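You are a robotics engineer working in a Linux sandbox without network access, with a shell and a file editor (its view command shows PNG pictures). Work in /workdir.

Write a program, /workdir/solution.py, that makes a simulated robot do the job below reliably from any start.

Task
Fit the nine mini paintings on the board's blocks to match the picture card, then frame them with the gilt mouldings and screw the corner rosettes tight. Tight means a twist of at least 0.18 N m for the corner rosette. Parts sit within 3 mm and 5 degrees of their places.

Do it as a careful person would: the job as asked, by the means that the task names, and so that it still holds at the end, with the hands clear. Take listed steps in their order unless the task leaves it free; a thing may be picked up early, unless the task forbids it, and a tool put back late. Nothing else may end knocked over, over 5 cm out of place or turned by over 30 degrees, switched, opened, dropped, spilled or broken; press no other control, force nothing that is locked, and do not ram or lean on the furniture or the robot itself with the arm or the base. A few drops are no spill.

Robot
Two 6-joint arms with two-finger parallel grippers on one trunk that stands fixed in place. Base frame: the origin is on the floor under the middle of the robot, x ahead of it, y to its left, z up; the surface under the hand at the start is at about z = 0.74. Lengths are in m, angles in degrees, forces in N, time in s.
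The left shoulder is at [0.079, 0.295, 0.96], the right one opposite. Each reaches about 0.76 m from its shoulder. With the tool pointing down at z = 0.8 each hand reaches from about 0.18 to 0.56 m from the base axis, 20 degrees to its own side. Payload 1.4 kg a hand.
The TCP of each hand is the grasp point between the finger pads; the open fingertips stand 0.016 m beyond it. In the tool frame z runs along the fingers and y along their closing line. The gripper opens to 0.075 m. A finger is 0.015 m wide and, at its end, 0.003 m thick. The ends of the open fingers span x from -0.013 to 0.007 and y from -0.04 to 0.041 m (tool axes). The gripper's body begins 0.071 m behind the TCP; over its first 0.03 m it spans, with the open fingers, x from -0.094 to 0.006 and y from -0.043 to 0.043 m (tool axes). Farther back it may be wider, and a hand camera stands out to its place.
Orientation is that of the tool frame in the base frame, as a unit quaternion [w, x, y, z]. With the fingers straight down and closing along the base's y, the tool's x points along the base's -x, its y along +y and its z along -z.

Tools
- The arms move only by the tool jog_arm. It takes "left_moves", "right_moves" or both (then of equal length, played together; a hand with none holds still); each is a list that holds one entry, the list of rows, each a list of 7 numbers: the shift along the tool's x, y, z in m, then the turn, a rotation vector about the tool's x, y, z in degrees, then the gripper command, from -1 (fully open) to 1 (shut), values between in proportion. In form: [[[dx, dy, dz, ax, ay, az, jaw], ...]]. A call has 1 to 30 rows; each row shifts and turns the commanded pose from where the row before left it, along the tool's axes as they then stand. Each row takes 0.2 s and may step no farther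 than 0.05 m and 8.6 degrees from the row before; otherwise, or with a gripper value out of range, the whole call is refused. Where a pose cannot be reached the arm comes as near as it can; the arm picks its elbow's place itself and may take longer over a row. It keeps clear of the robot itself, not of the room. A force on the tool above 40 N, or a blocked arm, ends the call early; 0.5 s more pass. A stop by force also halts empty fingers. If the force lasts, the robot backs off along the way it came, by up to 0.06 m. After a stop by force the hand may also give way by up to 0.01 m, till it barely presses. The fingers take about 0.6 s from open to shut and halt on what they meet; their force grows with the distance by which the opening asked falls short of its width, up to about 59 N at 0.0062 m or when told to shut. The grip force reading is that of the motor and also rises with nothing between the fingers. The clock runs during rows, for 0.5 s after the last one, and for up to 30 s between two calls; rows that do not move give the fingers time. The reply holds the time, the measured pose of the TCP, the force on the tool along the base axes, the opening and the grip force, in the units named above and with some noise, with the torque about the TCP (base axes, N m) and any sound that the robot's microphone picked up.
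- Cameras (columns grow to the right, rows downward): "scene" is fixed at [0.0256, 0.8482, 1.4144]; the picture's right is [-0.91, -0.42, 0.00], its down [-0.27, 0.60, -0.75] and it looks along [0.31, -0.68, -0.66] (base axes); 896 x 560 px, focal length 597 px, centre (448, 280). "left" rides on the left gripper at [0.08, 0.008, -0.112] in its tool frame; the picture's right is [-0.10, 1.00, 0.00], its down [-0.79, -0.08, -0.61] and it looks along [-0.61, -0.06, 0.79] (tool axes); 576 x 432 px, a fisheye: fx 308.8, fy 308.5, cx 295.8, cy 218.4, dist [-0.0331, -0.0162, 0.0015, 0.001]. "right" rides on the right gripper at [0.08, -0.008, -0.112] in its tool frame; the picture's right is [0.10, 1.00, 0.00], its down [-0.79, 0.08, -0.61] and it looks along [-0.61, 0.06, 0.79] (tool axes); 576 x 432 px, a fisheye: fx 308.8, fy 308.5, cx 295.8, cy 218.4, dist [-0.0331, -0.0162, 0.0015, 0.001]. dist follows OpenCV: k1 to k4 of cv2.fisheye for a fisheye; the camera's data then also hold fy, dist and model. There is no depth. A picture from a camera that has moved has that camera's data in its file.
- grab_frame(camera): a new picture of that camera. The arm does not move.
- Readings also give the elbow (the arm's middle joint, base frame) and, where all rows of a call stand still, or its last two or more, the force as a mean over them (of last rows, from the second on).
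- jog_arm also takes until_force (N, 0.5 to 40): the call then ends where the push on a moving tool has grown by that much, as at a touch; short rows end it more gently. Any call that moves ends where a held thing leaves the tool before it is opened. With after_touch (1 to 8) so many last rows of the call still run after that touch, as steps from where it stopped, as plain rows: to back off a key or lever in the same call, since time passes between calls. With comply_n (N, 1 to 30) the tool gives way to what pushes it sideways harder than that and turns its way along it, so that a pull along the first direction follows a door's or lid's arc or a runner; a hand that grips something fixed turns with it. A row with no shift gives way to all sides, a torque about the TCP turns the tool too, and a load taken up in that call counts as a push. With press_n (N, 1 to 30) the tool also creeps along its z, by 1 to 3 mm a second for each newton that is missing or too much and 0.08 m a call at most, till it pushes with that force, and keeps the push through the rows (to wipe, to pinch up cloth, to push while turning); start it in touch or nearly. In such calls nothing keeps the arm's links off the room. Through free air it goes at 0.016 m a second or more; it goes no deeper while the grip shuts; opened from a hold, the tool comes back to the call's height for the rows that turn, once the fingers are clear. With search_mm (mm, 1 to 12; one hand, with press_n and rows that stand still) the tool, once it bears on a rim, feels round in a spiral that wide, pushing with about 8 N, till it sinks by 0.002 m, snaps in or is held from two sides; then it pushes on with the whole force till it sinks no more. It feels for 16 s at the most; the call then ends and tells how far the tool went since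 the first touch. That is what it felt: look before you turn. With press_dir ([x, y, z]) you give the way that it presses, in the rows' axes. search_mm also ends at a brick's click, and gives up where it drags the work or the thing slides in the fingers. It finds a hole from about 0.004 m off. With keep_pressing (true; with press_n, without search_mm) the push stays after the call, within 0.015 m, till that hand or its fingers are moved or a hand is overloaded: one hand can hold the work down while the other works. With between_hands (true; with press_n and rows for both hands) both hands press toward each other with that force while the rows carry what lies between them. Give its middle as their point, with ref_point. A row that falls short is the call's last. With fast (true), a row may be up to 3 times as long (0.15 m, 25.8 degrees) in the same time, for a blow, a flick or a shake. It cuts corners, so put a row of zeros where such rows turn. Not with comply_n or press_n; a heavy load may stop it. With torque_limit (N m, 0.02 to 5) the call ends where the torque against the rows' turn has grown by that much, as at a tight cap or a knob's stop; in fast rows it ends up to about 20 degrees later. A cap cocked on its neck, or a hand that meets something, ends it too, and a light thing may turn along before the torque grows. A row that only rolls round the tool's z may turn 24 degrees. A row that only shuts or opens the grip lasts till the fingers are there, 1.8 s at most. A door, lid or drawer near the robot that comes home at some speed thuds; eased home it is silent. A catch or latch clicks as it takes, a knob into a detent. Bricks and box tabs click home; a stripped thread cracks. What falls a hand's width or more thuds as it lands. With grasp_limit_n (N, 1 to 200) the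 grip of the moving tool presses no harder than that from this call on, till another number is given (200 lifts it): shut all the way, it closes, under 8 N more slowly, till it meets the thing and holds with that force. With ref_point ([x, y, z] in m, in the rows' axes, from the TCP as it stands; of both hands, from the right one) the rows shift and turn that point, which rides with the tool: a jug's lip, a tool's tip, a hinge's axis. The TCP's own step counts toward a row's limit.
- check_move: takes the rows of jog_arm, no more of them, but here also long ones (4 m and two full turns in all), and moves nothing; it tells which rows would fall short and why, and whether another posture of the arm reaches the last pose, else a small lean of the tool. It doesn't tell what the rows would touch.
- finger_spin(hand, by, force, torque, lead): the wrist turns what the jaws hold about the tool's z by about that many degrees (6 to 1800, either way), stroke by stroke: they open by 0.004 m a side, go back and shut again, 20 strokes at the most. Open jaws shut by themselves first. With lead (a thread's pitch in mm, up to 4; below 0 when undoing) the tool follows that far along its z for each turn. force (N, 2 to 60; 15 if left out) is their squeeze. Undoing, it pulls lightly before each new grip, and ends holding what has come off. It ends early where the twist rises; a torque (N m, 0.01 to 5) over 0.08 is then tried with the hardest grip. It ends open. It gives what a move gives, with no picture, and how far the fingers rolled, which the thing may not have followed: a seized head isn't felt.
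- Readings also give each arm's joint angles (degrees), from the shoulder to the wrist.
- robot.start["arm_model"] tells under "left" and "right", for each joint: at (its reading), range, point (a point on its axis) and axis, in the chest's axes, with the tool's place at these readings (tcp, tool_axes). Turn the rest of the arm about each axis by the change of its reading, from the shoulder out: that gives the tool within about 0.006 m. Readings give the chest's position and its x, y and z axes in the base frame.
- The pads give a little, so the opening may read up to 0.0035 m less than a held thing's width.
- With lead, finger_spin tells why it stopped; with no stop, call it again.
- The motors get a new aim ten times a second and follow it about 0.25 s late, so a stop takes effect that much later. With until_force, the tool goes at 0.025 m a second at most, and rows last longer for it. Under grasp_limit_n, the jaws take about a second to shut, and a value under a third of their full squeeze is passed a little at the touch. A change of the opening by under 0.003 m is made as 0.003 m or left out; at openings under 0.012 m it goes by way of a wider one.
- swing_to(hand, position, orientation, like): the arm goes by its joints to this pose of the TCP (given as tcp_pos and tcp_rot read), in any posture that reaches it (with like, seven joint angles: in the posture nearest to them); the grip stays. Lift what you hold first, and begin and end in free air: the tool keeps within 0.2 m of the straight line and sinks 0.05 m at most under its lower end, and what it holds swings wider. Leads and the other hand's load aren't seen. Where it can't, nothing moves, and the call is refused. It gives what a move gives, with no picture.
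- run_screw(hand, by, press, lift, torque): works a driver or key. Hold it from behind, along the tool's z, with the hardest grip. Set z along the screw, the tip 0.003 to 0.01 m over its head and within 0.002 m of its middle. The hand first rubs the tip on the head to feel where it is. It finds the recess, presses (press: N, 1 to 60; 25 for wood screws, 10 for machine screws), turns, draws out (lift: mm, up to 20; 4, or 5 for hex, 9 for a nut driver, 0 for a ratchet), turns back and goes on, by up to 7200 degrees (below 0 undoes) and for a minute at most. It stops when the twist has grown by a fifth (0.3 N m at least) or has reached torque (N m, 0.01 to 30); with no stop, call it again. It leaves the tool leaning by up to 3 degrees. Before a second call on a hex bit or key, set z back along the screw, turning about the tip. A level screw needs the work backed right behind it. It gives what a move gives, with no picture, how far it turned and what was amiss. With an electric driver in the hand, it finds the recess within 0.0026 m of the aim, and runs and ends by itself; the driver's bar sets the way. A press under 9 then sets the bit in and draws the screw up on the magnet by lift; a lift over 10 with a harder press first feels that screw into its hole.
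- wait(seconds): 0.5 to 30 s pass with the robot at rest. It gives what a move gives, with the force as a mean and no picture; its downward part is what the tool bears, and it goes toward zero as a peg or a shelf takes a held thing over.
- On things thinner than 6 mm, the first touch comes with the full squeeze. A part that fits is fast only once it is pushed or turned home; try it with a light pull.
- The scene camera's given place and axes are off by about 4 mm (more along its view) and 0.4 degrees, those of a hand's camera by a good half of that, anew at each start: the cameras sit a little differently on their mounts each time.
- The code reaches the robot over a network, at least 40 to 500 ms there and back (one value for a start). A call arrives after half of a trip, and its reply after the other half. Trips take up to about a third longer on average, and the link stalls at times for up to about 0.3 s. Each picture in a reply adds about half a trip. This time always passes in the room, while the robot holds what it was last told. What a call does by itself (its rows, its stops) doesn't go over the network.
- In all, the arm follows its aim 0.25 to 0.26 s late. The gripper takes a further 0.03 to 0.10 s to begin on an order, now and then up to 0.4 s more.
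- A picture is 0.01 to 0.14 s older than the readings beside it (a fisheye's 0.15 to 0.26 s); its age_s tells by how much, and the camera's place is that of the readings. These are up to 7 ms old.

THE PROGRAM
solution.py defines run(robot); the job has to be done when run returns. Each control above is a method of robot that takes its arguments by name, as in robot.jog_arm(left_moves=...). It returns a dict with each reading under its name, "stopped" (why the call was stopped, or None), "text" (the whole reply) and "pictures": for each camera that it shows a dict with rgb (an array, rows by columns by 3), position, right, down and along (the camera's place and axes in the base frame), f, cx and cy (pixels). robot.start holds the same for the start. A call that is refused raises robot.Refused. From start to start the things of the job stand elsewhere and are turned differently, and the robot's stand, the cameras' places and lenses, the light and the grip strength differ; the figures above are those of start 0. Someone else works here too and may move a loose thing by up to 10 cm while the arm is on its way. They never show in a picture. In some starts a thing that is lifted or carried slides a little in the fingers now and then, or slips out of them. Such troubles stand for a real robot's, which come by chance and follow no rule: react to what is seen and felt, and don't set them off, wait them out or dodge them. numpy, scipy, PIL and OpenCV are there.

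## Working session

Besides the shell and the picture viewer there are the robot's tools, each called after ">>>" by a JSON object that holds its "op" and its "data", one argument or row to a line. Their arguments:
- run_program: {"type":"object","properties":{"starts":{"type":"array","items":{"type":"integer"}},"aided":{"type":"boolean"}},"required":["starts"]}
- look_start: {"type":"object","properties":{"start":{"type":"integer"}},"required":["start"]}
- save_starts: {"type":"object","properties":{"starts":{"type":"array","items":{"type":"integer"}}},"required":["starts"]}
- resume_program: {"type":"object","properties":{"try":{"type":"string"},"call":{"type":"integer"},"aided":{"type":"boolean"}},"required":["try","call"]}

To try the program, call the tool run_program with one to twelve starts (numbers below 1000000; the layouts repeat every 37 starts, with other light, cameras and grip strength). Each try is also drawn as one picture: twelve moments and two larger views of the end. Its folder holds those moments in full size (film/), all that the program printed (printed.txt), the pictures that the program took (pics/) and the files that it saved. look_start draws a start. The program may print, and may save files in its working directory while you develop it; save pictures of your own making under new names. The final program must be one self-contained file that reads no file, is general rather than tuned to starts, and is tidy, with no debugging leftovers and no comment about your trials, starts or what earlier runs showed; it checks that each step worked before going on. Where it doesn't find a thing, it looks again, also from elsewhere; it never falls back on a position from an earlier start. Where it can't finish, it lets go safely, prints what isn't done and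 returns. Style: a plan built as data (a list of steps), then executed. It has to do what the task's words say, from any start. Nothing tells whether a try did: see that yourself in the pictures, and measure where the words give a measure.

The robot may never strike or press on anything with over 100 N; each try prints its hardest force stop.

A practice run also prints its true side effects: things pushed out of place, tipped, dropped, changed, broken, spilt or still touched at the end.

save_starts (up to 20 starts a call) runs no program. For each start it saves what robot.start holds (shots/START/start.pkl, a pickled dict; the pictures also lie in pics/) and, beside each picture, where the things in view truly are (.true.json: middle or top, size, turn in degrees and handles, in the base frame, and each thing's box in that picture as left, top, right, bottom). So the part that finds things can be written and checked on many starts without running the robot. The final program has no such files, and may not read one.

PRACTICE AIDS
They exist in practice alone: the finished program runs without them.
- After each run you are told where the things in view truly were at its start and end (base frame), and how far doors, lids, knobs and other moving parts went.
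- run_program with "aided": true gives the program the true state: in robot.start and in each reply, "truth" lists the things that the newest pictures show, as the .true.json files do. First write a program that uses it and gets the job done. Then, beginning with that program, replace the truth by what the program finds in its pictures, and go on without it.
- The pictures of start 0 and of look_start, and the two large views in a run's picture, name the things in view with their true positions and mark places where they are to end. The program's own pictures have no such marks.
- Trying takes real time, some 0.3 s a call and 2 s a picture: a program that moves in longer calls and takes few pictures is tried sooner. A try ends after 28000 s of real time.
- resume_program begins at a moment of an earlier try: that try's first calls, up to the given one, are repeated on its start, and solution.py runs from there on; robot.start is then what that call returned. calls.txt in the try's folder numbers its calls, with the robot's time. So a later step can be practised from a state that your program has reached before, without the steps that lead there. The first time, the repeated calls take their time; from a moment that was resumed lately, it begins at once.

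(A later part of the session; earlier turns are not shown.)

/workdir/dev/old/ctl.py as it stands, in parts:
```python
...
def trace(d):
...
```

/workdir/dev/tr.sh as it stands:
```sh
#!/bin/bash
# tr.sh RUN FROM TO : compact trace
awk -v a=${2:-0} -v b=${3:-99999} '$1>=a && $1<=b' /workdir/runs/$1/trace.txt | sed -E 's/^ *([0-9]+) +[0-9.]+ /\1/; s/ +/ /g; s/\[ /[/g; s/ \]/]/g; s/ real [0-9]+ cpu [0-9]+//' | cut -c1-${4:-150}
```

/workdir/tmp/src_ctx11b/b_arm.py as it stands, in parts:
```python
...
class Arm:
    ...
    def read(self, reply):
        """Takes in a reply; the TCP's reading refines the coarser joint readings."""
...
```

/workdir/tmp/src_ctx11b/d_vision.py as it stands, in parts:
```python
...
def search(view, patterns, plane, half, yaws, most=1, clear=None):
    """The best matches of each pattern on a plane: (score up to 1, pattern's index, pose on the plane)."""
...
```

View /workdir/tmp/a.png

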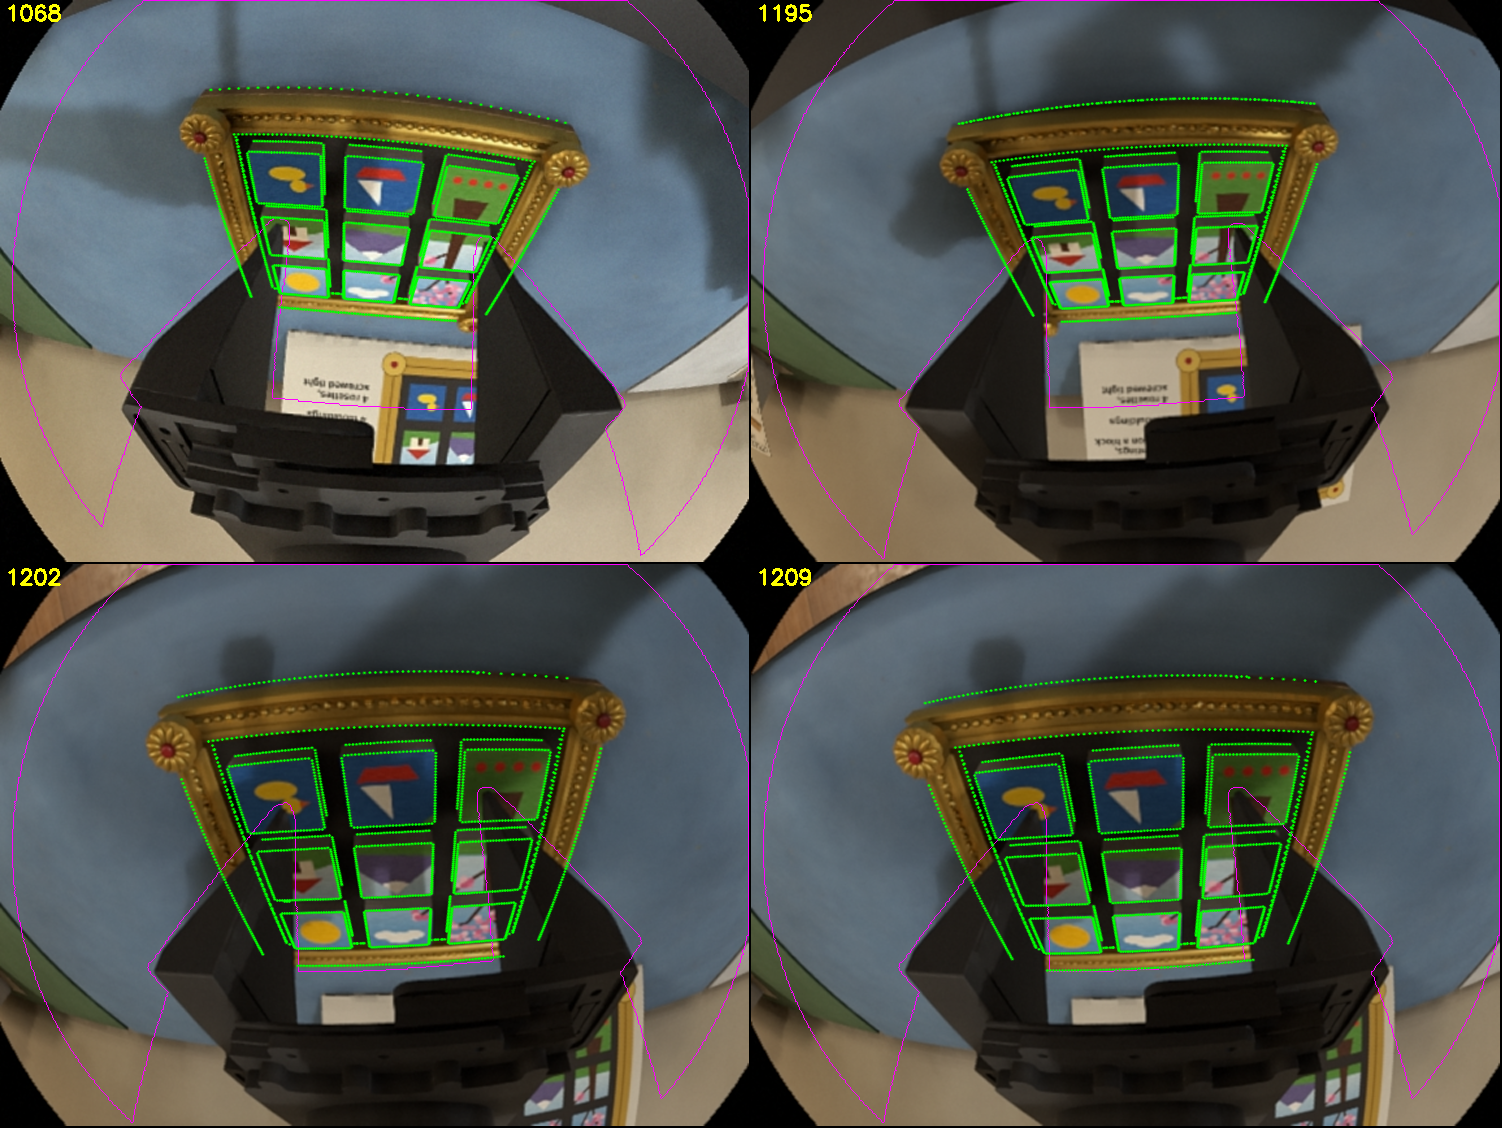

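```bash
cd /workdir; grep -n "ROSETTE_PLACES\|MOULDING_PLACES\|MOULDING_ENDS" src/c_shapes.py; cat > tmp/st_gaps.py <<'E'
import re,glob,numpy as np
for f in sorted(glob.glob('/workdir/runs/04[0-8]_*/trace.txt')+glob.glob('/workdir/runs/03[5-9]_*/trace.txt')):
    L=open(f).read().splitlines()
    cur=None;last={};after=None;first=set();out=[]
    for l in L:
        m=re.search(r'===== (.*?) real',l)
        if m:
            cur=m.group(1)
            if cur.startswith('tighten'): after=cur[-1];first=set()
            continue
        m=re.search(r'gaps \[\s*(\S+)\s+(\S+?)\s*\]',l)
        if m and cur and cur.startswith('check moulding'):
            k=cur[-1];g=np.array([float(m.group(1)),float(m.group(2))])
            if after and k not in first and k in last:
                d=g-last[k]
                if abs(d).max()>1.3: out.append(f"R{after}:M{k} {last[k]}->{g}")
                first.add(k)
            elif after and k in first: out.append(f"(M{k} {g})")
            last[k]=g
    if after: print(f.split('/')[-2],' '.join(out))
E
python tmp/st_gaps.py | cut -c1-260
```

```text
73:MOULDING_ENDS = np.array([(-0.1, 0, 0), (0.1, 0, 0)])
130:MOULDING_PLACES = [turn(Z, quarters * QUARTER) @ shift(0, STUD_OUT, BOARD_TOP) for quarters in (3, 0, 2, 1)]
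131:ROSETTE_PLACES = [shift(x, y, STUD_TOP) for x, y in box(STUD_OUT)]
035_start0 
035_start3 
035_start4 
035_start5 (M3 [0.  0.3])
035_start7 (M4 [0.6 1.1])
035_start8 
041_start13 
041_start14 
041_start15 
041_start16 
041_start18 
041_start19 
041_start2008 
045_start21 
045_start24 
045_start25 R4:M3 [-0.9 -1. ]->[-2.2 -0.4]
045_start26 (M3 [-0.9  0.8])
045_start28 (M3 [-1.   0.6])
045_start29 R1:M1 [-0.4 -1.7]->[-0.9 -0.3] R1:M3 [-1.3 -0.4]->[-0.7  1.4] (M3 [-1.   0.1]) R3:M3 [-0.9  0.4]->[ 0.1 -1.2]
045_start30 (M1 [1.  1.3]) (M1 [0.8 2.2]) (M1 [0.7 2.7]) (M1 [0.6 2.9]) (M1 [0.7 2.8]) (M1 [0.5 2.7]) (M1 [0.6 2.8]) (M1 [0.6 3.3]) (M1 [-1.1  0.5]) R4:M1 [-0.9 -1.2]->[-0.8  0.4] R1:M1 [-0.8  0.4]->[-0. -1.]
045_start31 
048_start33 (M2 [1.  0.3]) (M4 [1.  0.3]) R2:M4 [1.  0.3]->[3.  0.7] (M4 [3.1 0.6]) (M4 [2.9 0.7]) (M4 [2.9 0.6]) (M4 [2.9 0.6]) (M4 [2.9 0.5]) (M4 [2.9 0.6]) (M4 [2.9 0.6]) (M4 [2.5 0.7]) (M4 [2.7 0.7]) (M4 [2.7 0.7]) (M4 [2.9 0.3]) (M4 [2.7 0.6]) (M4 [2.4 0.
048_start34 R2:M4 [0.5 0.3]->[ 4.5 -0. ] (M4 [4.5 0.2]) (M4 [4.6 0.1]) (M4 [4.7 0.1]) (M4 [4.7 0.1]) (M4 [4.6 0.3]) (M4 [4.6 0.1]) (M4 [4.3 3.9]) (M4 [8.1 7.5]) (M4 [5.4 5. ]) (M4 [9.  8.7]) (M4 [8.4 7.9]) (M4 [8.3 7.7]) (M4 [4.6 4.2])
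048_start35 (M3 [0.4 0.3])
048_start36 R1:M2 [-0.4 -0.4]->[0.1 1.1]
048_start54 R2:M1 [ 0.3 -1.2]->[ 2.  -1.1]
048_start55 
048_start64 (M3 [-1.4  0.7])
```

```bash
cd /workdir; cat src/c_shapes.py
```

```text
# --------------------------------------------------------------------------------------- shapes
# Each thing's frame lies under its middle, with z up. A shape is a list of upright prisms.

BLUE, WOOD, DARK, BLOCK = (105, 135, 165), (175, 120, 70), (62, 52, 45), (225, 165, 100)
GOLD, RED, WHITE, PALE, GREY = (165, 120, 42), (150, 30, 35), (225, 215, 195), (170, 160, 140), (130, 135, 140)
BOARD_HALF, BOARD_TOP, MAT_HALF, MAT_TOP = 0.127, 0.012, 0.1025, 0.0159
BLOCK_HALF, BLOCK_TOP, BLOCK_PITCH = 0.0144, 0.0228, 0.066
STUD_OUT, STUD_TOP = 0.1147, 0.0335
TILE_HALF, TILE_PITCH = 0.027, 0.071
CELLS = list(product((1, 0, -1), repeat=2))


@dataclass
class Prism:
    """An outline (counter-clockwise) between two heights, in a colour on a ground. Without a ground the
    colour is a picture, and the edges may show as any step of colour. A dark side shows its upper
    edge as well as its lower one. Heights, ground and darkness may be given side by side."""
    outline: np.ndarray
    bottom: object
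    top: object
    colour: object
    ground: object
    spacing: float = 4 * MM
    dark_sides: object = False

    @cached_property
    def rim(self):
        """Points along the outline, the outward direction at each, and the number of its side."""
        points, outward, sides = [], [], []
        for side, (start, end) in enumerate(zip(self.outline, np.roll(self.outline, -1, 0))):
            count = max(1, round(norm(end - start) / self.spacing))
            inset = (count > 4) * np.linspace(0.3, -0.3, count)
            points.extend(start + (end - start) * ((np.arange(count) + 0.5 + inset) / count)[:, None])
            outward.extend([unit(end - start) @ [[0, -1, 0], [1, 0, 0]]] * count)
            sides.extend([side] * count)
        return np.array(points), np.array(outward), np.array(sides)

    @cached_property
    def hull(self):
        points = np.vstack([self.outline, self.rim[0][::3]])
        return np.vstack([np.c_[points, np.full(len(points), z)] for z in (np.min(self.bottom), np.max(self.top))])

    def covers(self, points, margin=0.0):
        """Whether these points (x, y) lie within the outline, widened by a margin."""
        outward = unit(np.roll(self.outline, -1, 0) - self.outline) @ [[0, -1], [1, 0]]
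        return (points @ outward.T < (self.outline * outward).sum(1) + margin).all(-1)

    def moved(self, pose):
        return replace(self, outline=self.outline @ pose[:2, :2].T + pose[:2, 3],
                       bottom=np.add(self.bottom, pose[2, 3]), top=np.add(self.top, pose[2, 3]))


def box(half_x, half_y=None, x=0.0, y=0.0):
    return np.array([(1, 1), (-1, 1), (-1, -1), (1, -1)]) * (half_x, half_y or half_x) + (x, y)


def disc(radius, sides):
    angles = np.arange(sides) * 2 * np.pi / sides
    return np.c_[np.cos(angles), np.sin(angles)] * radius


def painting_shape(art):
    return [Prism(box(0.0251), 0, 0.012, art, None, 2 * MM, True)]


BOARD = [Prism(box(BOARD_HALF), 0.003, BOARD_TOP, WOOD, BLUE, 7 * MM),
         Prism(box(MAT_HALF), 0.0128, MAT_TOP, DARK, WOOD, 6 * MM),
         *(Prism(box(BLOCK_HALF, None, i * BLOCK_PITCH, j * BLOCK_PITCH), BLOCK_TOP, BLOCK_TOP, BLOCK, DARK)
           for i, j in CELLS)]
STUDS = [Prism(box(0.007, None, x, y), BOARD_TOP, STUD_TOP, GREY, WOOD) for x, y in box(STUD_OUT)]
MOULDING_SHAPE = [Prism(np.array([(126.5, 11.9), (-126.5, 11.9), (-102.7, -11.9), (102.7, -11.9)]) * MM,
                        0, (0.013, 0.0125, 0.012, 0.0125), GOLD, BLUE, 3 * MM, (False, True, False, True))]
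MOULDING_ENDS = np.array([(-0.1, 0, 0), (0.1, 0, 0)])
MITRES = [replace(MOULDING_SHAPE[0], ground=(GOLD, BLUE, GOLD, BLUE), spacing=1.5 * MM, dark_sides=False)]
LAID_MOULDING = [replace(MOULDING_SHAPE[0], bottom=(-0.009, 0, MAT_TOP - BOARD_TOP, 0), ground=(BLUE, GOLD, DARK, GOLD))]
OUTER_EDGE, INNER_EDGE = ([replace(LAID_MOULDING[0], ground=ground)] for ground in ((BLUE, GOLD, GOLD, GOLD), (GOLD, GOLD, DARK, GOLD)))
ROSETTE_SHAPE = [Prism(disc(0.016, 48), 0, 0.0093, GOLD, BLUE), Prism(disc(0.0049, 16), 0.0122, 0.0126, RED, GOLD)]
SET_ROSETTE = [replace(ROSETTE_SHAPE[0], ground=GOLD)]
GEM = [replace(ROSETTE_SHAPE[1], outline=disc(0.0049, 32))]
CARD = [Prism(box(0.1365), 0, 0, GOLD, WHITE, 10 * MM), Prism(box(0.1106), 0, 0, DARK, GOLD, 8 * MM),
        *(Prism(box(TILE_HALF, None, i * TILE_PITCH, j * TILE_PITCH), 0, 0, GREY, DARK, 8 * MM) for i, j in CELLS)]
CARD_SHEET = np.c_[box(0.215, 0.154, 0.06), np.zeros(4)]
CARD_STAND = turn(X, 60 * DEG) @ shift(0, 0.153)
FINGERTIP = np.array([(0, 38.0), (7, 35.7), (12, 42.7), (0, 40.5)]) * MM
FINGERTIPS = [Prism(outline, 0, 0, (45, 42, 40), GREY, 0.7 * MM) for outline in (FINGERTIP, FINGERTIP[::-1] * (1, -1))]
FINGERTIP_PLANE = shift(-0.0035) @ turn(Y, -QUARTER)


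@dataclass(eq=False)
class Kind:
    """A kind of part: its width between the fingers, how far above its foot the fingertips hold it,
    the hand's greatest tilt when fitting it, how the hand may stand to it (degrees) and where along it,
    how the hand may roll about the fingers, and the part's turns that look different."""
    name: str
    width: float
    depth: float
    most_tilt: float
    headings: tuple
    offsets: tuple = (0,)
    rolls: tuple = (0,)
    yaws: tuple = (0,)

    @cached_property
    def grips(self):
        """The heading, offset, roll and tilt of each grasp."""
        return np.array(list(product(self.headings, self.offsets, self.rolls, TILTS))).T

    @cached_property
    def grasps(self):
        """The hand's pose on the part in each grasp."""
        heading, offset, roll, tilt = self.grips
        return turn(Z, heading * DEG) @ stance(offset, 0, self.depth + PINCH, 0, tilt) @ upright(0, 0, -PINCH, roll * DEG)


TILTS = (-25, -15, 0, 10, 20, 30, 40, 47)
PINCH = 3 * MM
PAINTING = Kind("painting", 0.05, 3 * MM, 20, (0, 90, 180, 270), yaws=tuple(range(0, 360, 15)))
MOULDING = Kind("moulding", 0.024, 7 * MM, 30, (0, 180), (-0.08, -0.055, 0, 0.055), yaws=tuple(range(0, 180, 4)))
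ROSETTE = Kind("rosette", 0.032, 2.5 * MM, 10, (0,))
NUDGE = replace(MOULDING, width=0, depth=3 * MM, offsets=(0,))
FINGER = Kind("finger", 0, 1 * MM, 47, tuple(range(0, 360, 15)), rolls=(-90, 0, 90))
MIDDLE_BLOCK = replace(PAINTING, name="board", width=2 * BLOCK_HALF, depth=MAT_TOP + 2 * MM)
MIDDLE_PAINTING = replace(PAINTING, name="board", depth=MAT_TOP + 4 * MM)

BACKS = {PAINTING: [*painting_shape(np.full((9, 9, 3), WHITE, np.float32)), Prism(box(0.015), 0.012, 0.012, np.full((9, 9, 3), PALE, np.float32), None)],
         ROSETTE: [Prism(disc(0.016, 48), 0.0033, 0.0126, GOLD, BLUE), Prism(disc(0.0028, 12), 0.0126, 0.0126, DARK, GOLD)]}

# Where the parts belong, in the board's frame; the top of the card's picture points away from the robot.
PAINTING_PLACES = [upright(row * BLOCK_PITCH, column * BLOCK_PITCH, MAT_TOP, -QUARTER) for row, column in CELLS]
MOULDING_PLACES = [turn(Z, quarters * QUARTER) @ shift(0, STUD_OUT, BOARD_TOP) for quarters in (3, 0, 2, 1)]
ROSETTE_PLACES = [shift(x, y, STUD_TOP) for x, y in box(STUD_OUT)]
SUNK = -2 * MM  # a rosette's height over its place once it has slipped onto its stud


def finger_points(gap, side):
    """Points whose hull hides as much of a hand camera's picture as one finger does."""
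    return np.array([(-0.0035, 0, 0), (0.0035, 0, 0), (-0.0035, 0.003, 0), (0.0035, 0.003, 0), (-0.003, 0.02, 0.055),
                     (0.004, 0, 0.072), (0.004, 0.033, 0.071), (0.06, 0, 0.072), (0.06, 0.025, 0.072)]
                    ) * (1, side, 1) + (0, side * gap / 2, 0)


def palm_points(gap):
    half = max(0.045, gap / 2 + 0.022)
    return np.array(list(product((0.004, 0.096), (-half, half), (0.072, 0.125))))


def hand_cloud(gap):
    """Points all over the fingers, the gripper's body and the camera, in the hand's frame."""
    tip = np.array([(-3.5, 0, 0), (3.5, 0, 0), (-3.5, 3, 0), (3.5, 3, 0)]) * MM
    root = np.array([(4, 0, 72), (60, 0, 72), (-3, 28, 72), (75, 25, 72)]) * MM
    finger = np.vstack([tip + (root - tip) * share for share in (0, 0.07, 0.15, 0.25, 0.4, 0.6, 0.8, 1)]) + (0, gap / 2, 0)
    body = list(product((0.004, 0.05, 0.096), (-0.06, 0, 0.06), (0.072, 0.1, 0.125)))
    camera = np.vstack([np.eye(3), -np.eye(3)]) * 0.016 + (-0.0775, 0, 0.128)
    return np.vstack([finger, finger * (1, -1, 1), body, camera, [(-0.03, 0, 0.125), (0.13, 0, 0.2)]])
```

```bash
cd /workdir; cat runs/048_start54/printed.txt | tail -5; grep -n "=====" runs/048_start54/trace.txt | tail -22 | cut -c1-100; tail -50 runs/048_start54/trace.txt | cut -c1-150; cat src/g_room.py
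```

```text
lay moulding 1: the moulding is not where it was
lay moulding 1: the fingers met something
Not done: bring the board within reach; check moulding 1; check moulding 2; check moulding 3; check moulding 4; tighten rosette 4; check painting 1; check painting 2; check painting 3; check painting 4; check painting 5; check painting 6; check painting 7; check painting 8; check painting 9; slide the board back
448: 985 1439.1  ===== check moulding 4 real 1507 cpu 137
455: 995 1461.9  ===== tighten rosette 1 real 1525 cpu 138
496:1122 1690.3  ===== check moulding 1 real 1935 cpu 143
499:1124 1693.2  ===== check moulding 2 real 1938 cpu 144
502:1126 1697.5  ===== check moulding 3 real 1941 cpu 145
505:1129 1705.4  ===== check moulding 4 real 1946 cpu 145
508:1133 1715.0  ===== tighten rosette 2 real 1952 cpu 146
549:1253 1944.3  ===== check moulding 1 real 2340 cpu 151
552:1255 1948.4  ===== check moulding 2 real 2343 cpu 152
555:1257 1952.3  ===== check moulding 3 real 2346 cpu 152
558:1260 1960.2  ===== check moulding 4 real 2351 cpu 153
561:1263 1969.2  ===== tighten rosette 3 real 2357 cpu 153
602:1382 2203.7  ===== bring the board within reach real 2784 cpu 158
609:1397 2223.0  ===== bring the board within reach real 2801 cpu 159
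616:1414 2249.4  ===== bring the board within reach real 2821 cpu 160
623:1433 2277.8  ===== bring the board within reach real 2842 cpu 161
630:1448 2302.1  ===== bring the board within reach real 2861 cpu 162
638:1465 2329.1  ===== bring the board within reach real 2885 cpu 163
645:1483 2356.3  ===== bring the board within reach real 2915 cpu 164
653:1497 2373.8  ===== bring the board within reach real 2939 cpu 165
661:1516 2402.5  ===== clear the hands real 2965 cpu 166
662:1516 2402.5  ===== clear the hands real 2965 cpu 166
1411 2245.8   haul [-2.2 -3.   0.3 -0.8  0.5 -0.8] gap 0.049
1414 2249.4  slide_board (0.395 0.021 0.740 h-3 t0)
1414 2249.4  ===== bring the board within reach real 2821 cpu 160
1414 2249.4  slide_board (0.395 0.021 0.740 h-3 t0) (0.398 0.020 0.740 h0 t0)
1424 2267.1   lower [-0.2  1.4  1.2  0.2  0.1  0.1] True
1428 2271.8   grasp gap 0.049
1428 2271.8   haul (0.395 0.023 0.760 h87 t20) to (0.398 0.022 0.760 h90 t20)
1430 2274.2   haul [ 1.8  2.7 -0.8 -0.1 -0.1 -0.5] gap 0.049
1433 2277.8  slide_board (0.395 0.022 0.740 h-3 t-0)
1433 2277.8  ===== bring the board within reach real 2842 cpu 161
1433 2277.8  slide_board (0.395 0.022 0.740 h-3 t-0) (0.398 0.020 0.740 h0 t0)
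1439 2291.4   lower [ 1.4 -0.2 -2.1  0.1  0.  -0.2] True
1443 2296.1   grasp gap 0.0493
1443 2296.1   haul (0.396 0.022 0.759 h-93 t-0) to (0.398 0.020 0.760 h-90 t-0)
1445 2298.4   haul [-1.6 -2.9 -0.7 -0.5  0.2 -0.9] gap 0.0493
1448 2302.1  slide_board (0.395 0.022 0.741 h-3 t-0)
1448 2302.1  ===== bring the board within reach real 2861 cpu 162
1448 2302.1  slide_board (0.395 0.022 0.741 h-3 t-0) (0.398 0.020 0.740 h0 t0)
1458 2319.8   lower [-0.2 -0.3  0.7 -0.1 -0.   0.1] True
1459 2321.5   grasp gap 0.0493
1459 2321.5   haul (0.395 0.021 0.760 h87 t10) to (0.398 0.020 0.761 h90 t10)
1461 2324.5    step (0.395 0.021 0.760 h89 t10) lean9.8 F [-2.7 -0.6  0.6] gap 0.049
1462 2325.5   haul [ 1.   3.2 -0.8  0.3  0.2 -1.4] gap 0.049
1465 2329.1  slide_board (0.396 0.021 0.740 h-3 t-0)
1465 2329.1  ===== bring the board within reach real 2885 cpu 163
1465 2329.1  slide_board (0.396 0.021 0.740 h-3 t-0) (0.398 0.020 0.740 h0 t0)
1474 2345.7   lower [ 0.8  0.6  1.8  0.1  0.  -0. ] True
1478 2350.3   grasp gap 0.049
1478 2350.3   haul (0.395 0.023 0.757 h-93 t0) to (0.397 0.020 0.757 h-90 t0)
1480 2352.7   haul [-2.  -2.6  0.3 -0.5  0.5 -1.3] gap 0.049
1483 2356.3  slide_board (0.395 0.022 0.740 h-3 t-0)
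1483 2356.3  ===== bring the board within reach real 2915 cpu 164
1483 2356.3  slide_board (0.395 0.022 0.740 h-3 t-0) (0.398 0.020 0.740 h0 t0)
1489 2364.0   lower [-1.1 -0.8 -0.2 -0.4  0.2  0.4] True
1491 2366.2   grasp gap 0.049
1491 2366.2   haul (0.395 0.020 0.759 h-93 t20) to (0.398 0.019 0.759 h-90 t20)
1493 2369.2    step (0.395 0.021 0.758 h-91 t20) lean19.5 F [-2.3  2.8  4. ] gap 0.049
1494 2370.2   haul [-2.5 -3.3  0.6 -0.9  0.6 -0.7] gap 0.049
1497 2373.8  slide_board (0.395 0.021 0.740 h-3 t0)
1497 2373.8  ===== bring the board within reach real 2939 cpu 165
1497 2373.8  slide_board (0.395 0.021 0.740 h-3 t0) (0.398 0.020 0.740 h0 t0)
1506 2390.2   lower [ 0.   1.5  0.3  0.2  0.3 -0. ] True
1510 2394.9   grasp gap 0.0493
1510 2394.9   haul (0.395 0.024 0.760 h87 t20) to (0.398 0.022 0.760 h90 t20)
1512 2397.9    step (0.395 0.024 0.760 h88 t20) lean20.2 F [-3.  -0.2  1.1] gap 0.049
1513 2398.9   haul [ 1.5  2.9 -0.5  0.5 -0.1 -1.8] gap 0.049
1516 2402.5  slide_board (0.395 0.021 0.740 h-3 t-0)
1516 2402.5  ===== clear the hands real 2965 cpu 166
1516 2402.5  ===== clear the hands real 2965 cpu 166
1517 2407.6  END real 2967 cpu 166 pics 346
# --------------------------------------------------------------------------- grasps and ways

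HOVER, CLOSE, WIDE, FINGER_END = 0.045, 4 * MM, 12 * MM, 0.025
HEADINGS = turn(Z, np.arange(0, 360, 15) * DEG)
RUN_UP, PUSHES = 0.018, np.arange(0.02, 0.15, 0.02)
FIRST_TURN, STROKE = 90 * DEG, 180 * DEG


@dataclass
class Hop:
    """One carry of a part: by which arm and grasp, from where to where, and whether that is its goal."""
    effort: float
    part: Part
    arm: Arm
    grasp: np.ndarray
    source: np.ndarray
    target: np.ndarray
    final: bool


def raised(pose, height):
    return shift(z=max(0, height - pose[2, 3])) @ pose


def turns_of(kind, pose):
    """The poses that count as the same: a rosette may be turned anyhow."""
    return pose @ HEADINGS[:None if kind is ROSETTE else 1]


class Room:
    """The free space over the table, as if one part were not there."""

    def __init__(self, scene, arms, without=None):
        self.scene, self.arms = scene, arms
        relief = scene.relief(without)
        self.charts = {margin: widened(relief, margin) for margin in (0, CLOSE, WIDE)}

    def meets(self, points, margin):
        """Whether each set of points comes within a margin of something on the table."""
        heights = at(self.charts[margin], points)
        return ((heights > 0) & (TABLE + heights + margin > points[..., 2])).any(-1)

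    def hand_efforts(self, arm, hands, cloud, spare=2 * MM):
        """How awkward hand poses are: infinitely, where they are blocked or lack that much reach to spare."""
        efforts = np.full(hands.shape[:-2], np.inf)
        usable = arm.reaches(hands, spare) & arm.reaches(shift(z=HOVER) @ hands, spare - 4 * MM)
        hands = hands[usable]
        points = apply(hands, cloud)
        strain = np.interp(arm.solve(hands)[1], (0, 0.012, 0.02, 0.03), (3, 1.6, 0.5, 0)) + 0.4 * ~arm.reaches(hands, 15 * MM)
        x, y, _ = place_of(hands @ arm.mount()).T
        strain += 2 * ((x < 0.16) & (abs(y) < 0.46))  # the robot's platform hides the fingers' work from the camera
        blocked = self.meets(points[:, cloud[:, 2] > FINGER_END], 0) | arm.meets_body(hands, cloud)
        efforts[usable] = np.where(blocked, np.inf, 4 * self.meets(points, 0) + 1.5 * self.meets(points, CLOSE) + strain)
        return efforts

    def efforts(self, kind, poses, fingers=True, spare=2 * MM):
        """The effort of each grasp, by each arm, on a part at each pose; the fingers' ends may be left out."""
        cloud = hand_cloud(kind.width + 4 * MM)
        cloud = cloud if fingers else cloud[cloud[:, 2] > FINGER_END]
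        efforts = np.stack([self.hand_efforts(arm, poses[:, None] @ kind.grasps, cloud, spare) for arm in self.arms], 1)
        _, offset, _, tilt = kind.grips
        return efforts + ((tilt - 10) / 50) ** 2 + 0.8 * (abs(offset) > 0.06)

    def fitting(self, kind, board, place, stroke=STROKE):
        """The poses in which a part fits a place on the board, and the efforts of putting it there.
        A rosette needs room for a stroke, which best begins with the camera facing the board."""
        _, offset, _, tilt = kind.grips
        poses = turns_of(kind, board @ place)
        efforts = self.efforts(kind, poses, False, 8 * MM) + ((tilt - 10) / 25) ** 2
        if kind is ROSETTE:
            efforts = np.mean([np.roll(efforts, step, 0) for step in range(round(stroke / DEG / 15) + 1)], 0)
            efforts += 2.5 * np.maximum(HEADINGS[:, :2, X] @ unit(place_of(place)[:2]), 0)[:, None, None] ** 2
        suitable = ((offset < 0) == (kind is MOULDING)) & (abs(tilt) <= kind.most_tilt)
        return poses, np.where(suitable, efforts, np.inf)

    def spots(self, part, near, random, keep_clear=0):
        """Free spots on the table where a part can be laid down, and the efforts of doing so."""
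        x, y, yaw = random.uniform((0.2, -0.6, 0), (0.65, 0.6, 2 * np.pi), (4000, 3)).T
        poses = upright(x, y, TABLE, yaw)
        taken = self.charts[WIDE] + widened(self.scene.off_table + keep_clear, WIDE) + (GRID_X < 0.19)
        poses = poses[~at(taken, apply(poses, part.shape[0].hull)).any(-1)][:500]
        return poses, self.efforts(part.kind, poses) + norm(place_of(poses) - place_of(near), axis=1)[:, None, None]

    def pushes(self, part):
        """Contacts on a part's rim (x along the push), and the efforts of pushing it there
        with the shut fingers by each length in PUSHES and taking it in the pose that it swings into."""
        points, outward, _ = (some[::len(some) // 16] for some in part.shape[0].rim)
        contacts = levelled(part.pose) @ upright(*points.T, 0, np.arctan2(-outward[:, Y], -outward[:, X]))
        slants = np.tile((-20 * DEG, 0, 20 * DEG), len(contacts))
        contacts = contacts.repeat(3, 0) @ turn(Z, slants)
        trailing, hull, troubles, efforts = inv(contacts) @ levelled(part.pose), part.shape[0].hull, 0, []
        starts, on_card = self.efforts(FINGER, contacts @ shift(-RUN_UP)), at(self.scene.card_relief, part.hull).max()
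        for length in PUSHES:
            swing = PUSHES[0] * trailing[:, Y, 3] / ((points ** 2).sum(1).mean() / 2 + (trailing[:, :2, 3] ** 2).sum(1))
            trailing, slants = turn(Z, swing) @ trailing, slants - swing
            poses = contacts @ shift(length) @ trailing
            astray = (at(self.scene.off_table, apply(poses, hull * 0.6)).any(1)
                      | (at(self.scene.card_relief, apply(poses, hull)).max(1) > on_card + 4 * MM))
            troubles += 0.1 + slants ** 2 + 2 * (at(self.charts[0], apply(poses, hull)) > 0).mean(1) + np.where(astray, np.inf, 0)
            pushing = np.maximum(starts, self.efforts(FINGER, contacts @ shift(length))).min((1, 2))
            remote = norm(abs(place_of(poses)[:, :2]) - (0.38, 0.3), axis=1)
            efforts.append(troubles + pushing + np.minimum(self.efforts(part.kind, poses).min((1, 2)), 3 + 30 * remote))
        return contacts, np.array(efforts)

    def next_hop(self, part, goals, spots, noise):
        """The first carry on the easiest way to a goal, which may lead over spots and both arms."""
        sources = turns_of(part.kind, levelled(part.pose))
        taking = self.efforts(part.kind, sources)
        taking += noise(taking.shape)
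        targets, laying = (np.concatenate(pair) for pair in zip(goals, spots))
        final = np.arange(len(targets)) < len(goals[0])
        onward = laying + np.where(final, 0, np.inf)[:, None, None]
        for _ in range(3):
            to_go = np.where(final, 0, 1.5 + (laying + onward.min(0)).min((1, 2)))
            onward = laying + to_go[:, None, None]
        totals = taking.min(0) + onward.min(0)
        arm, grasp = np.unravel_index(totals.argmin(), totals.shape)
        target = onward[:, arm, grasp].argmin()
        return Hop(totals.min(), part, self.arms[arm], part.kind.grasps[grasp], sources[taking[:, arm, grasp].argmin()],
                   targets[target], final[target])

    def way(self, arm, goal):
        """Joint angles along a free way to a hand pose."""
        cloud = hand_cloud(max(arm.gap, arm.opening))
        if arm.held:
            cloud = np.vstack([cloud, apply(arm.load, arm.held.shape[0].hull)])
        ways = [[goal]]
        for height in min(arm.hand[2, 3], goal[2, 3]) + np.array([0.03, 0.07, 0.12, 0.2, 0.28]):
            ways += [[raised(arm.hand, height), *hub, raised(goal, height), goal]
                     for hub in ([], [stance(0.38, 0.25 * arm.side, height, 0, 10)])]
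        troubles = []
        for waypoints in ways:
            joints = arm.route(waypoints, stride=0.02)
            hands = arm.hand_at(joints)
            points = apply(hands, cloud)
            cramped = ((joints < JOINT_LOW) | (joints > JOINT_HIGH)).any(1) | (joints[:, 2] < 28 * DEG)
            troubles.append((self.meets(points, WIDE) + 3 * cramped + 10 * (self.meets(points, 0) | arm.meets_body(hands, cloud))).sum())
            if not troubles[-1]:
                break
        path = np.vstack([arm.joints, arm.route(ways[np.argmin(troubles)])])
        return np.vstack([path[1:-1], path[-2] + np.outer((0.5, 0.8, 0.94, 1), path[-1] - path[-2])])

    def viewpoints(self, arm, target):
        """The free hand poses from which a place can be seen."""
        heading, tilt, height = np.array(list(product(range(-180, 180, 15), (-10, 5, 20, 35), (0.09, 0.14, 0.22)))).T
        hands = stance(*place_of(target)[:2], TABLE, heading, tilt) @ shift(0.02, 0, height)
        cloud = hand_cloud(FULLY_OPEN)
        return hands[arm.reaches(hands, 0.01) & ~self.meets(apply(hands, cloud), WIDE) & ~arm.meets_body(hands, cloud)]

    def view_efforts(self, view, hands, part):
        """How poorly a fitted part and the paintings would show with a view's hand in these poses."""
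        x, y, z = place_of(inv(part.pose) @ hands @ view.arm.mount()).T
        off = (x, abs(y) - 0.11, z - 0.22, 0.05 * (y < 0)) if part.kind is MOULDING else (np.hypot(x, y) - 0.1, z - 0.2)
        paintings = place_of(self.scene.board @ PAINTING_PLACES)
        overhead = (part.kind is MOULDING) & (abs(y) < 0.3 * z)
        return (10 * norm(off, axis=0) + 100 * overhead - 4 * view.shows(part.hull, hands).mean(1)
                - 1.5 * view.shows(paintings, hands).mean(1) + 0.15 * norm(view.arm.solve(hands)[0] - view.arm.joints, axis=1))

    def outlooks(self, arm, target, count):
        """Hand poses that show a place from postures as different as can be."""
        hands = self.viewpoints(arm, target)
        if not len(hands):
            return hands
        postures = arm.solve(hands)[0] * (1, 1, 0.6, 1, 2, 0.5)
        chosen = [postures[:, 5].argmax()]
        while len(chosen) < count:
            chosen.append(norm(postures[:, None] - postures[chosen], axis=2).min(1).argmax())
        return hands[sorted(chosen, key=lambda index: postures[index, 5])]

    def framing_effort(self, board):
        """The effort of fitting the frame with the board at this pose."""
        return sum(self.fitting(kind, board, place)[1].min()
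                   for kind, places in ((ROSETTE, ROSETTE_PLACES), (MOULDING, MOULDING_PLACES)) for place in places)

    def working_pose(self):
        """The pose of the board at and around which the hands can best work on it, with its feet on the table."""
        boards = upright(np.arange(0.35, 0.44, 6 * MM)[:, None], np.array([-0.02, 0, 0.02]), TABLE, 0)
        efforts = np.array([[min(self.framing_effort(board), 30) for board in row] for row in boards])
        efforts += 30 * at(self.scene.off_table, apply(boards, BOARD[0].hull * 0.88)).any(-1)
        efforts = efforts[:-2] + efforts[1:-1] + efforts[2:]
        return boards[1:-1][np.unravel_index(efforts.argmin(), efforts.shape)]
```

```bash
cd /workdir; cat runs/048_start35/printed.txt; grep -n "SETBACK" runs/048_start35/trace.txt | cut -c1-100; n=$(grep "SETBACK" runs/048_start35/trace.txt | head -1 | awk '{print $1}'); bash dev/tr.sh 048_start35 $((n-25)) $((n+150)) 150 | head -120
```

```text
fit painting 4: stopped in row 6 (left hand): the held thing left the tool; the commanded pose is now the measured one
lay moulding 3: stopped in row 8 (right hand): the held thing left the tool; the commanded pose is now the measured one
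clear the board: the moulding is not where it was
clear the board: the moulding is not where it was
clear the board: the moulding is not where it was
clear the board: the moulding is not where it was
clear the board: the moulding is not where it was
clear the board: the moulding is not where it was
Done.
88: 241  453.0  SETBACK Setback('stopped in row 6 (left hand): the held thing left the tool; the com
228: 576  962.6  SETBACK Setback('stopped in row 8 (right hand): the held thing left the tool; the c
235: 590  993.3  SETBACK Setback('the moulding is not where it was')
243: 604 1027.1  SETBACK Setback('the moulding is not where it was')
250: 618 1061.9  SETBACK Setback('the moulding is not where it was')
258: 632 1097.1  SETBACK Setback('the moulding is not where it was')
266: 646 1132.3  SETBACK Setback('the moulding is not where it was')
273: 660 1167.3  SETBACK Setback('the moulding is not where it was')
217 see_work [0.6 0.5 12.3 0.1 0.1 0.2] B [392.2 0.5 -0.] n427 s1.00 F [-1.1 1.3 -1.2] L [-1.9 -0.9] p20.3 s1.00
217 steer
220 see_work [-0.2 -0.6 0.7 -0.2 0.1 0.2] B [392.3 0.7 -0.] n417 s1.00 F [-0.7 1.3 1.1] L [-1.8 -1.1] p20.3 s1.00
226 sits True [-0.1 -0.5 0.6 -0.2 -0.1 -0.] n125 s1.00 B [392.3 -0.2 740.7 -0.1]
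226 ===== fit painting 4
226 take left painting 3 from (0.567 0.277 0.744 h-38 t20) to (0.392 0.065 0.760 h-90 t20) final e0.2
229 sight painting OK [-1. 0. 1.2 -0.1 -0.2 -0.] n123 s0.98
233 sight painting OK [-0.2 -0.3 0.1 -0.1 -0.2 -0.1] n121 s0.97
237 lower [1.1 0.1 1.8 0. -0.2 -0.1] True
239 grasp gap 0.0491
240 ! jog_arm [('stopped', 'stopped in row 6 (left hand): the held thing left the tool; the commanded pose is now the measured one')]
241 SETBACK Setback('stopped in row 6 (left hand): the held thing left the tool; the commanded pose is now the measured one')
241 ===== recover
247 ===== find lost parts
247 find painting
250 sight painting OK [0.4 -0.2 1.1 0.4 -0. 0.] n135 s0.90
250 sight painting OK [-2.1 2. 1.6 -0. 0.1 0.1] n107 s0.73
250 ===== fit painting 5
250 take left painting 4 from (0.541 0.383 0.745 h-29 t10) to (0.532 0.385 0.743 h100 t10) stage e1.5
254 sight painting OK [0.9 -0.5 -0.7 -0. 0.2 -0.1] n125 s1.00
257 sight painting OK [0.6 0.2 -0.1 -0. 0.2 0.] n125 s1.00
258 lower [1.2 0.6 1. 0.1 -0.3 0.1] True
261 grasp gap 0.0491
264 see_load [-0.5 -3.2] p9.9 s0.90
264 lay_down (0.533 0.384 0.740 h-80 t0)
266 see_load [-0.5 -3.] p10.0 s0.99
268 lower [1.9 -0.9 4.3 -0.2 0.1 0.2] True
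272 take left painting 4 from (0.533 0.385 0.746 h-79 t10) to (0.392 -0.001 0.760 h-90 t10) final e0.0
275 sight painting OK [0.5 0.1 -0.7 0.1 -0. 0.1] n125 s1.00
278 sight painting OK [0.1 -0.2 -0.4 -0.1 -0.1 0.] n124 s0.99
279 lower [-0.6 -0.6 1.9 0.2 0.1 -0.] True
282 grasp gap 0.0491
285 see_load [-0.3 -2.9] p9.8 s0.93
287 see_work [0.7 -0. 40.9 -0.2 -0.4 -0.1] B [391.4 1.3 -0.] n561 s0.98 F [-0.8 0.4 0.2] L [-0.5 -2.5] p9.9 s0.98
290 see_work [-0.5 -0.3 11.8 0. 0.1 0.3] B [391.1 0.9 -0.1] n548 s0.98 F [-1.5 1.8 0.8] L [-0.6 -2.3] p9.9 s0.99
290 steer
292 see_work [0.5 -0.5 0.6 0.2 0.1 -0.1] B [391. 1.3 0.] n484 s0.96 F [0.6 0.5 2.4] L [-0.5 -2.4] p10.0 s1.00
297 sits True [0.5 -0.5 0.5 -0.2 -0.1 -0.2] n124 s0.99 B [391.3 0.3 740.4 -0.]
297 ===== fit painting 6
297 take left painting 5 from (0.508 0.192 0.744 h-92 t10) to (0.391 -0.066 0.759 h-90 t10) final e0.0
299 sight painting OK [0.3 -1.8 -0.8 -0.3 -0.1 -0.1] n125 s1.00
301 sight painting OK [-0. -0. 0.1 -0.1 -0. 0.2] n125 s1.00
302 lower [0. -0.1 0.2 -0.1 0. -0.1] True
303 grasp gap 0.0491
305 see_load [-1.1 -2.2] p9.9 s0.98
308 see_work [-1. -0.2 39.7 -0.1 -0.4 -0.3] B [391.8 0.6 -0.] n490 s0.99 F [-0.9 1.6 0.] L [-1.3 -2.] p10.2 s0.91
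314 see_work [1.5 0.1 13.2 0.2 -0.2 0.1] B [392.1 0.9 0.] n463 s0.98 F [-1.4 0.7 -0.3] L [-1.4 -1.9] p10.3 s0.91
320 see_work [0.4 1.3 10.7 0.2 -0.2 -0.] B [392.1 0.6 0.] n466 s0.97 F [0.8 -0.3 -0.7] L [-1.4 -1.9] p10.3 s0.97
325 see_work [-0.1 0.6 12.1 0.2 0. 0.] B [391.8 0.7 -0.1] n473 s0.97 F [0.8 -0.8 0.5] L [-1.4 -1.9] p10.4 s0.97
325 steer
328 see_work [0.1 0.1 1.3 0.1 -0.3 -0.] B [391.8 1.3 -0.] n463 s0.94 F [0. 0. 0.2] L [-1.2 -2.] p10.0 s1.00
334 sits True [-0.2 0. 0.5 -0.5 -0.3 -0.1] n125 s1.00 B [391.9 0.3 740.3 -0.1]
334 ===== fit painting 7
334 take left painting 6 from (0.317 0.330 0.745 h59 t10) to (0.326 0.066 0.759 h-90 t10) final e0.0
337 sight painting OK [-1.8 1.9 -1. -0. -0. -0.] n125 s1.00
340 sight painting OK [-0.1 0.6 0.1 0. 0.1 -0.1] n125 s1.00
341 lower [-0.5 1.1 -0.7 0.2 0.2 -0.] True
343 grasp gap 0.0491
345 see_load [-1.5 -2.8] p10.2 s1.00
347 see_work [-1.3 0.6 35. -0.3 -1.8 0.2] B [390.7 1.1 0.] n659 s0.98 F [-0.8 0. 0.1] L [-3.1 -4.7] p8.5 s0.96
352 see_work [0.1 -0.2 10.2 0.1 -0.3 -0.2] B [390.7 1.4 -0.] n608 s0.98 F [-0.3 0.3 1.2] L [-2.6 -5.4] p8.0 s1.00
352 steer
354 see_work [0. -0.3 1.1 0. -0.2 -0.2] B [390.7 1.6 0.] n578 s0.98 F [0.3 0.1 2.] L [-2.2 -6.] p7.9 s1.00
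359 sits True [-0.2 -0. 0.5 -0.1 0.2 -0.3] n125 s1.00 B [390.8 1.1 739.9 0.2]
359 ===== fit painting 8
359 take left painting 7 from (0.592 0.196 0.742 h-9 t20) to (0.325 -0.000 0.759 h-90 t20) final e0.6
362 sight painting OK [0.8 1.3 2.7 -0.1 0. 0.] n125 s1.00
368 sight painting OK [-0.4 -0.2 0.2 -0.1 0. -0.] n124 s0.99
370 lower [-0.7 0.1 0.4 -0.1 0. 0.1] True
371 grasp gap 0.0491
374 see_load [-1. -1.4] p19.9 s1.00
376 see_work [1.7 -2.2 41.3 -0.2 0.6 0.3] B [391.8 1.6 0.2] n744 s0.93 F [0.1 0.2 0.3] L [-1.1 -1.5] p20.1 s1.00
380 see_work [-1.5 0.2 11.7 0. -0.4 -0.1] B [390.9 0.8 0.2] n742 s0.97 F [0.1 -0.9 0.6] L [-1.2 -1.1] p19.9 s1.00
384 see_work [-0.3 -0.1 11.9 -0.1 0.1 0.3] B [390.7 0.4 0.1] n726 s0.97 F [0.8 -0.7 -1.] L [-1.3 -0.9] p20.0 s1.00
384 steer
386 see_work [-0.4 -0.6 6. -0. 0.2 0.2] B [390.6 0.3 0.1] n731 s0.96 F [-0.7 1.3 3.3] L [-1.3 -0.8] p19.8 s1.00
388 see_work [-0.3 -0.5 0.9 -0.1 0.1 0.1] B [390.4 0.4 0.1] n715 s0.95 F [0.1 0.2 1.7] L [-1.2 -1.] p19.6 s1.00
```

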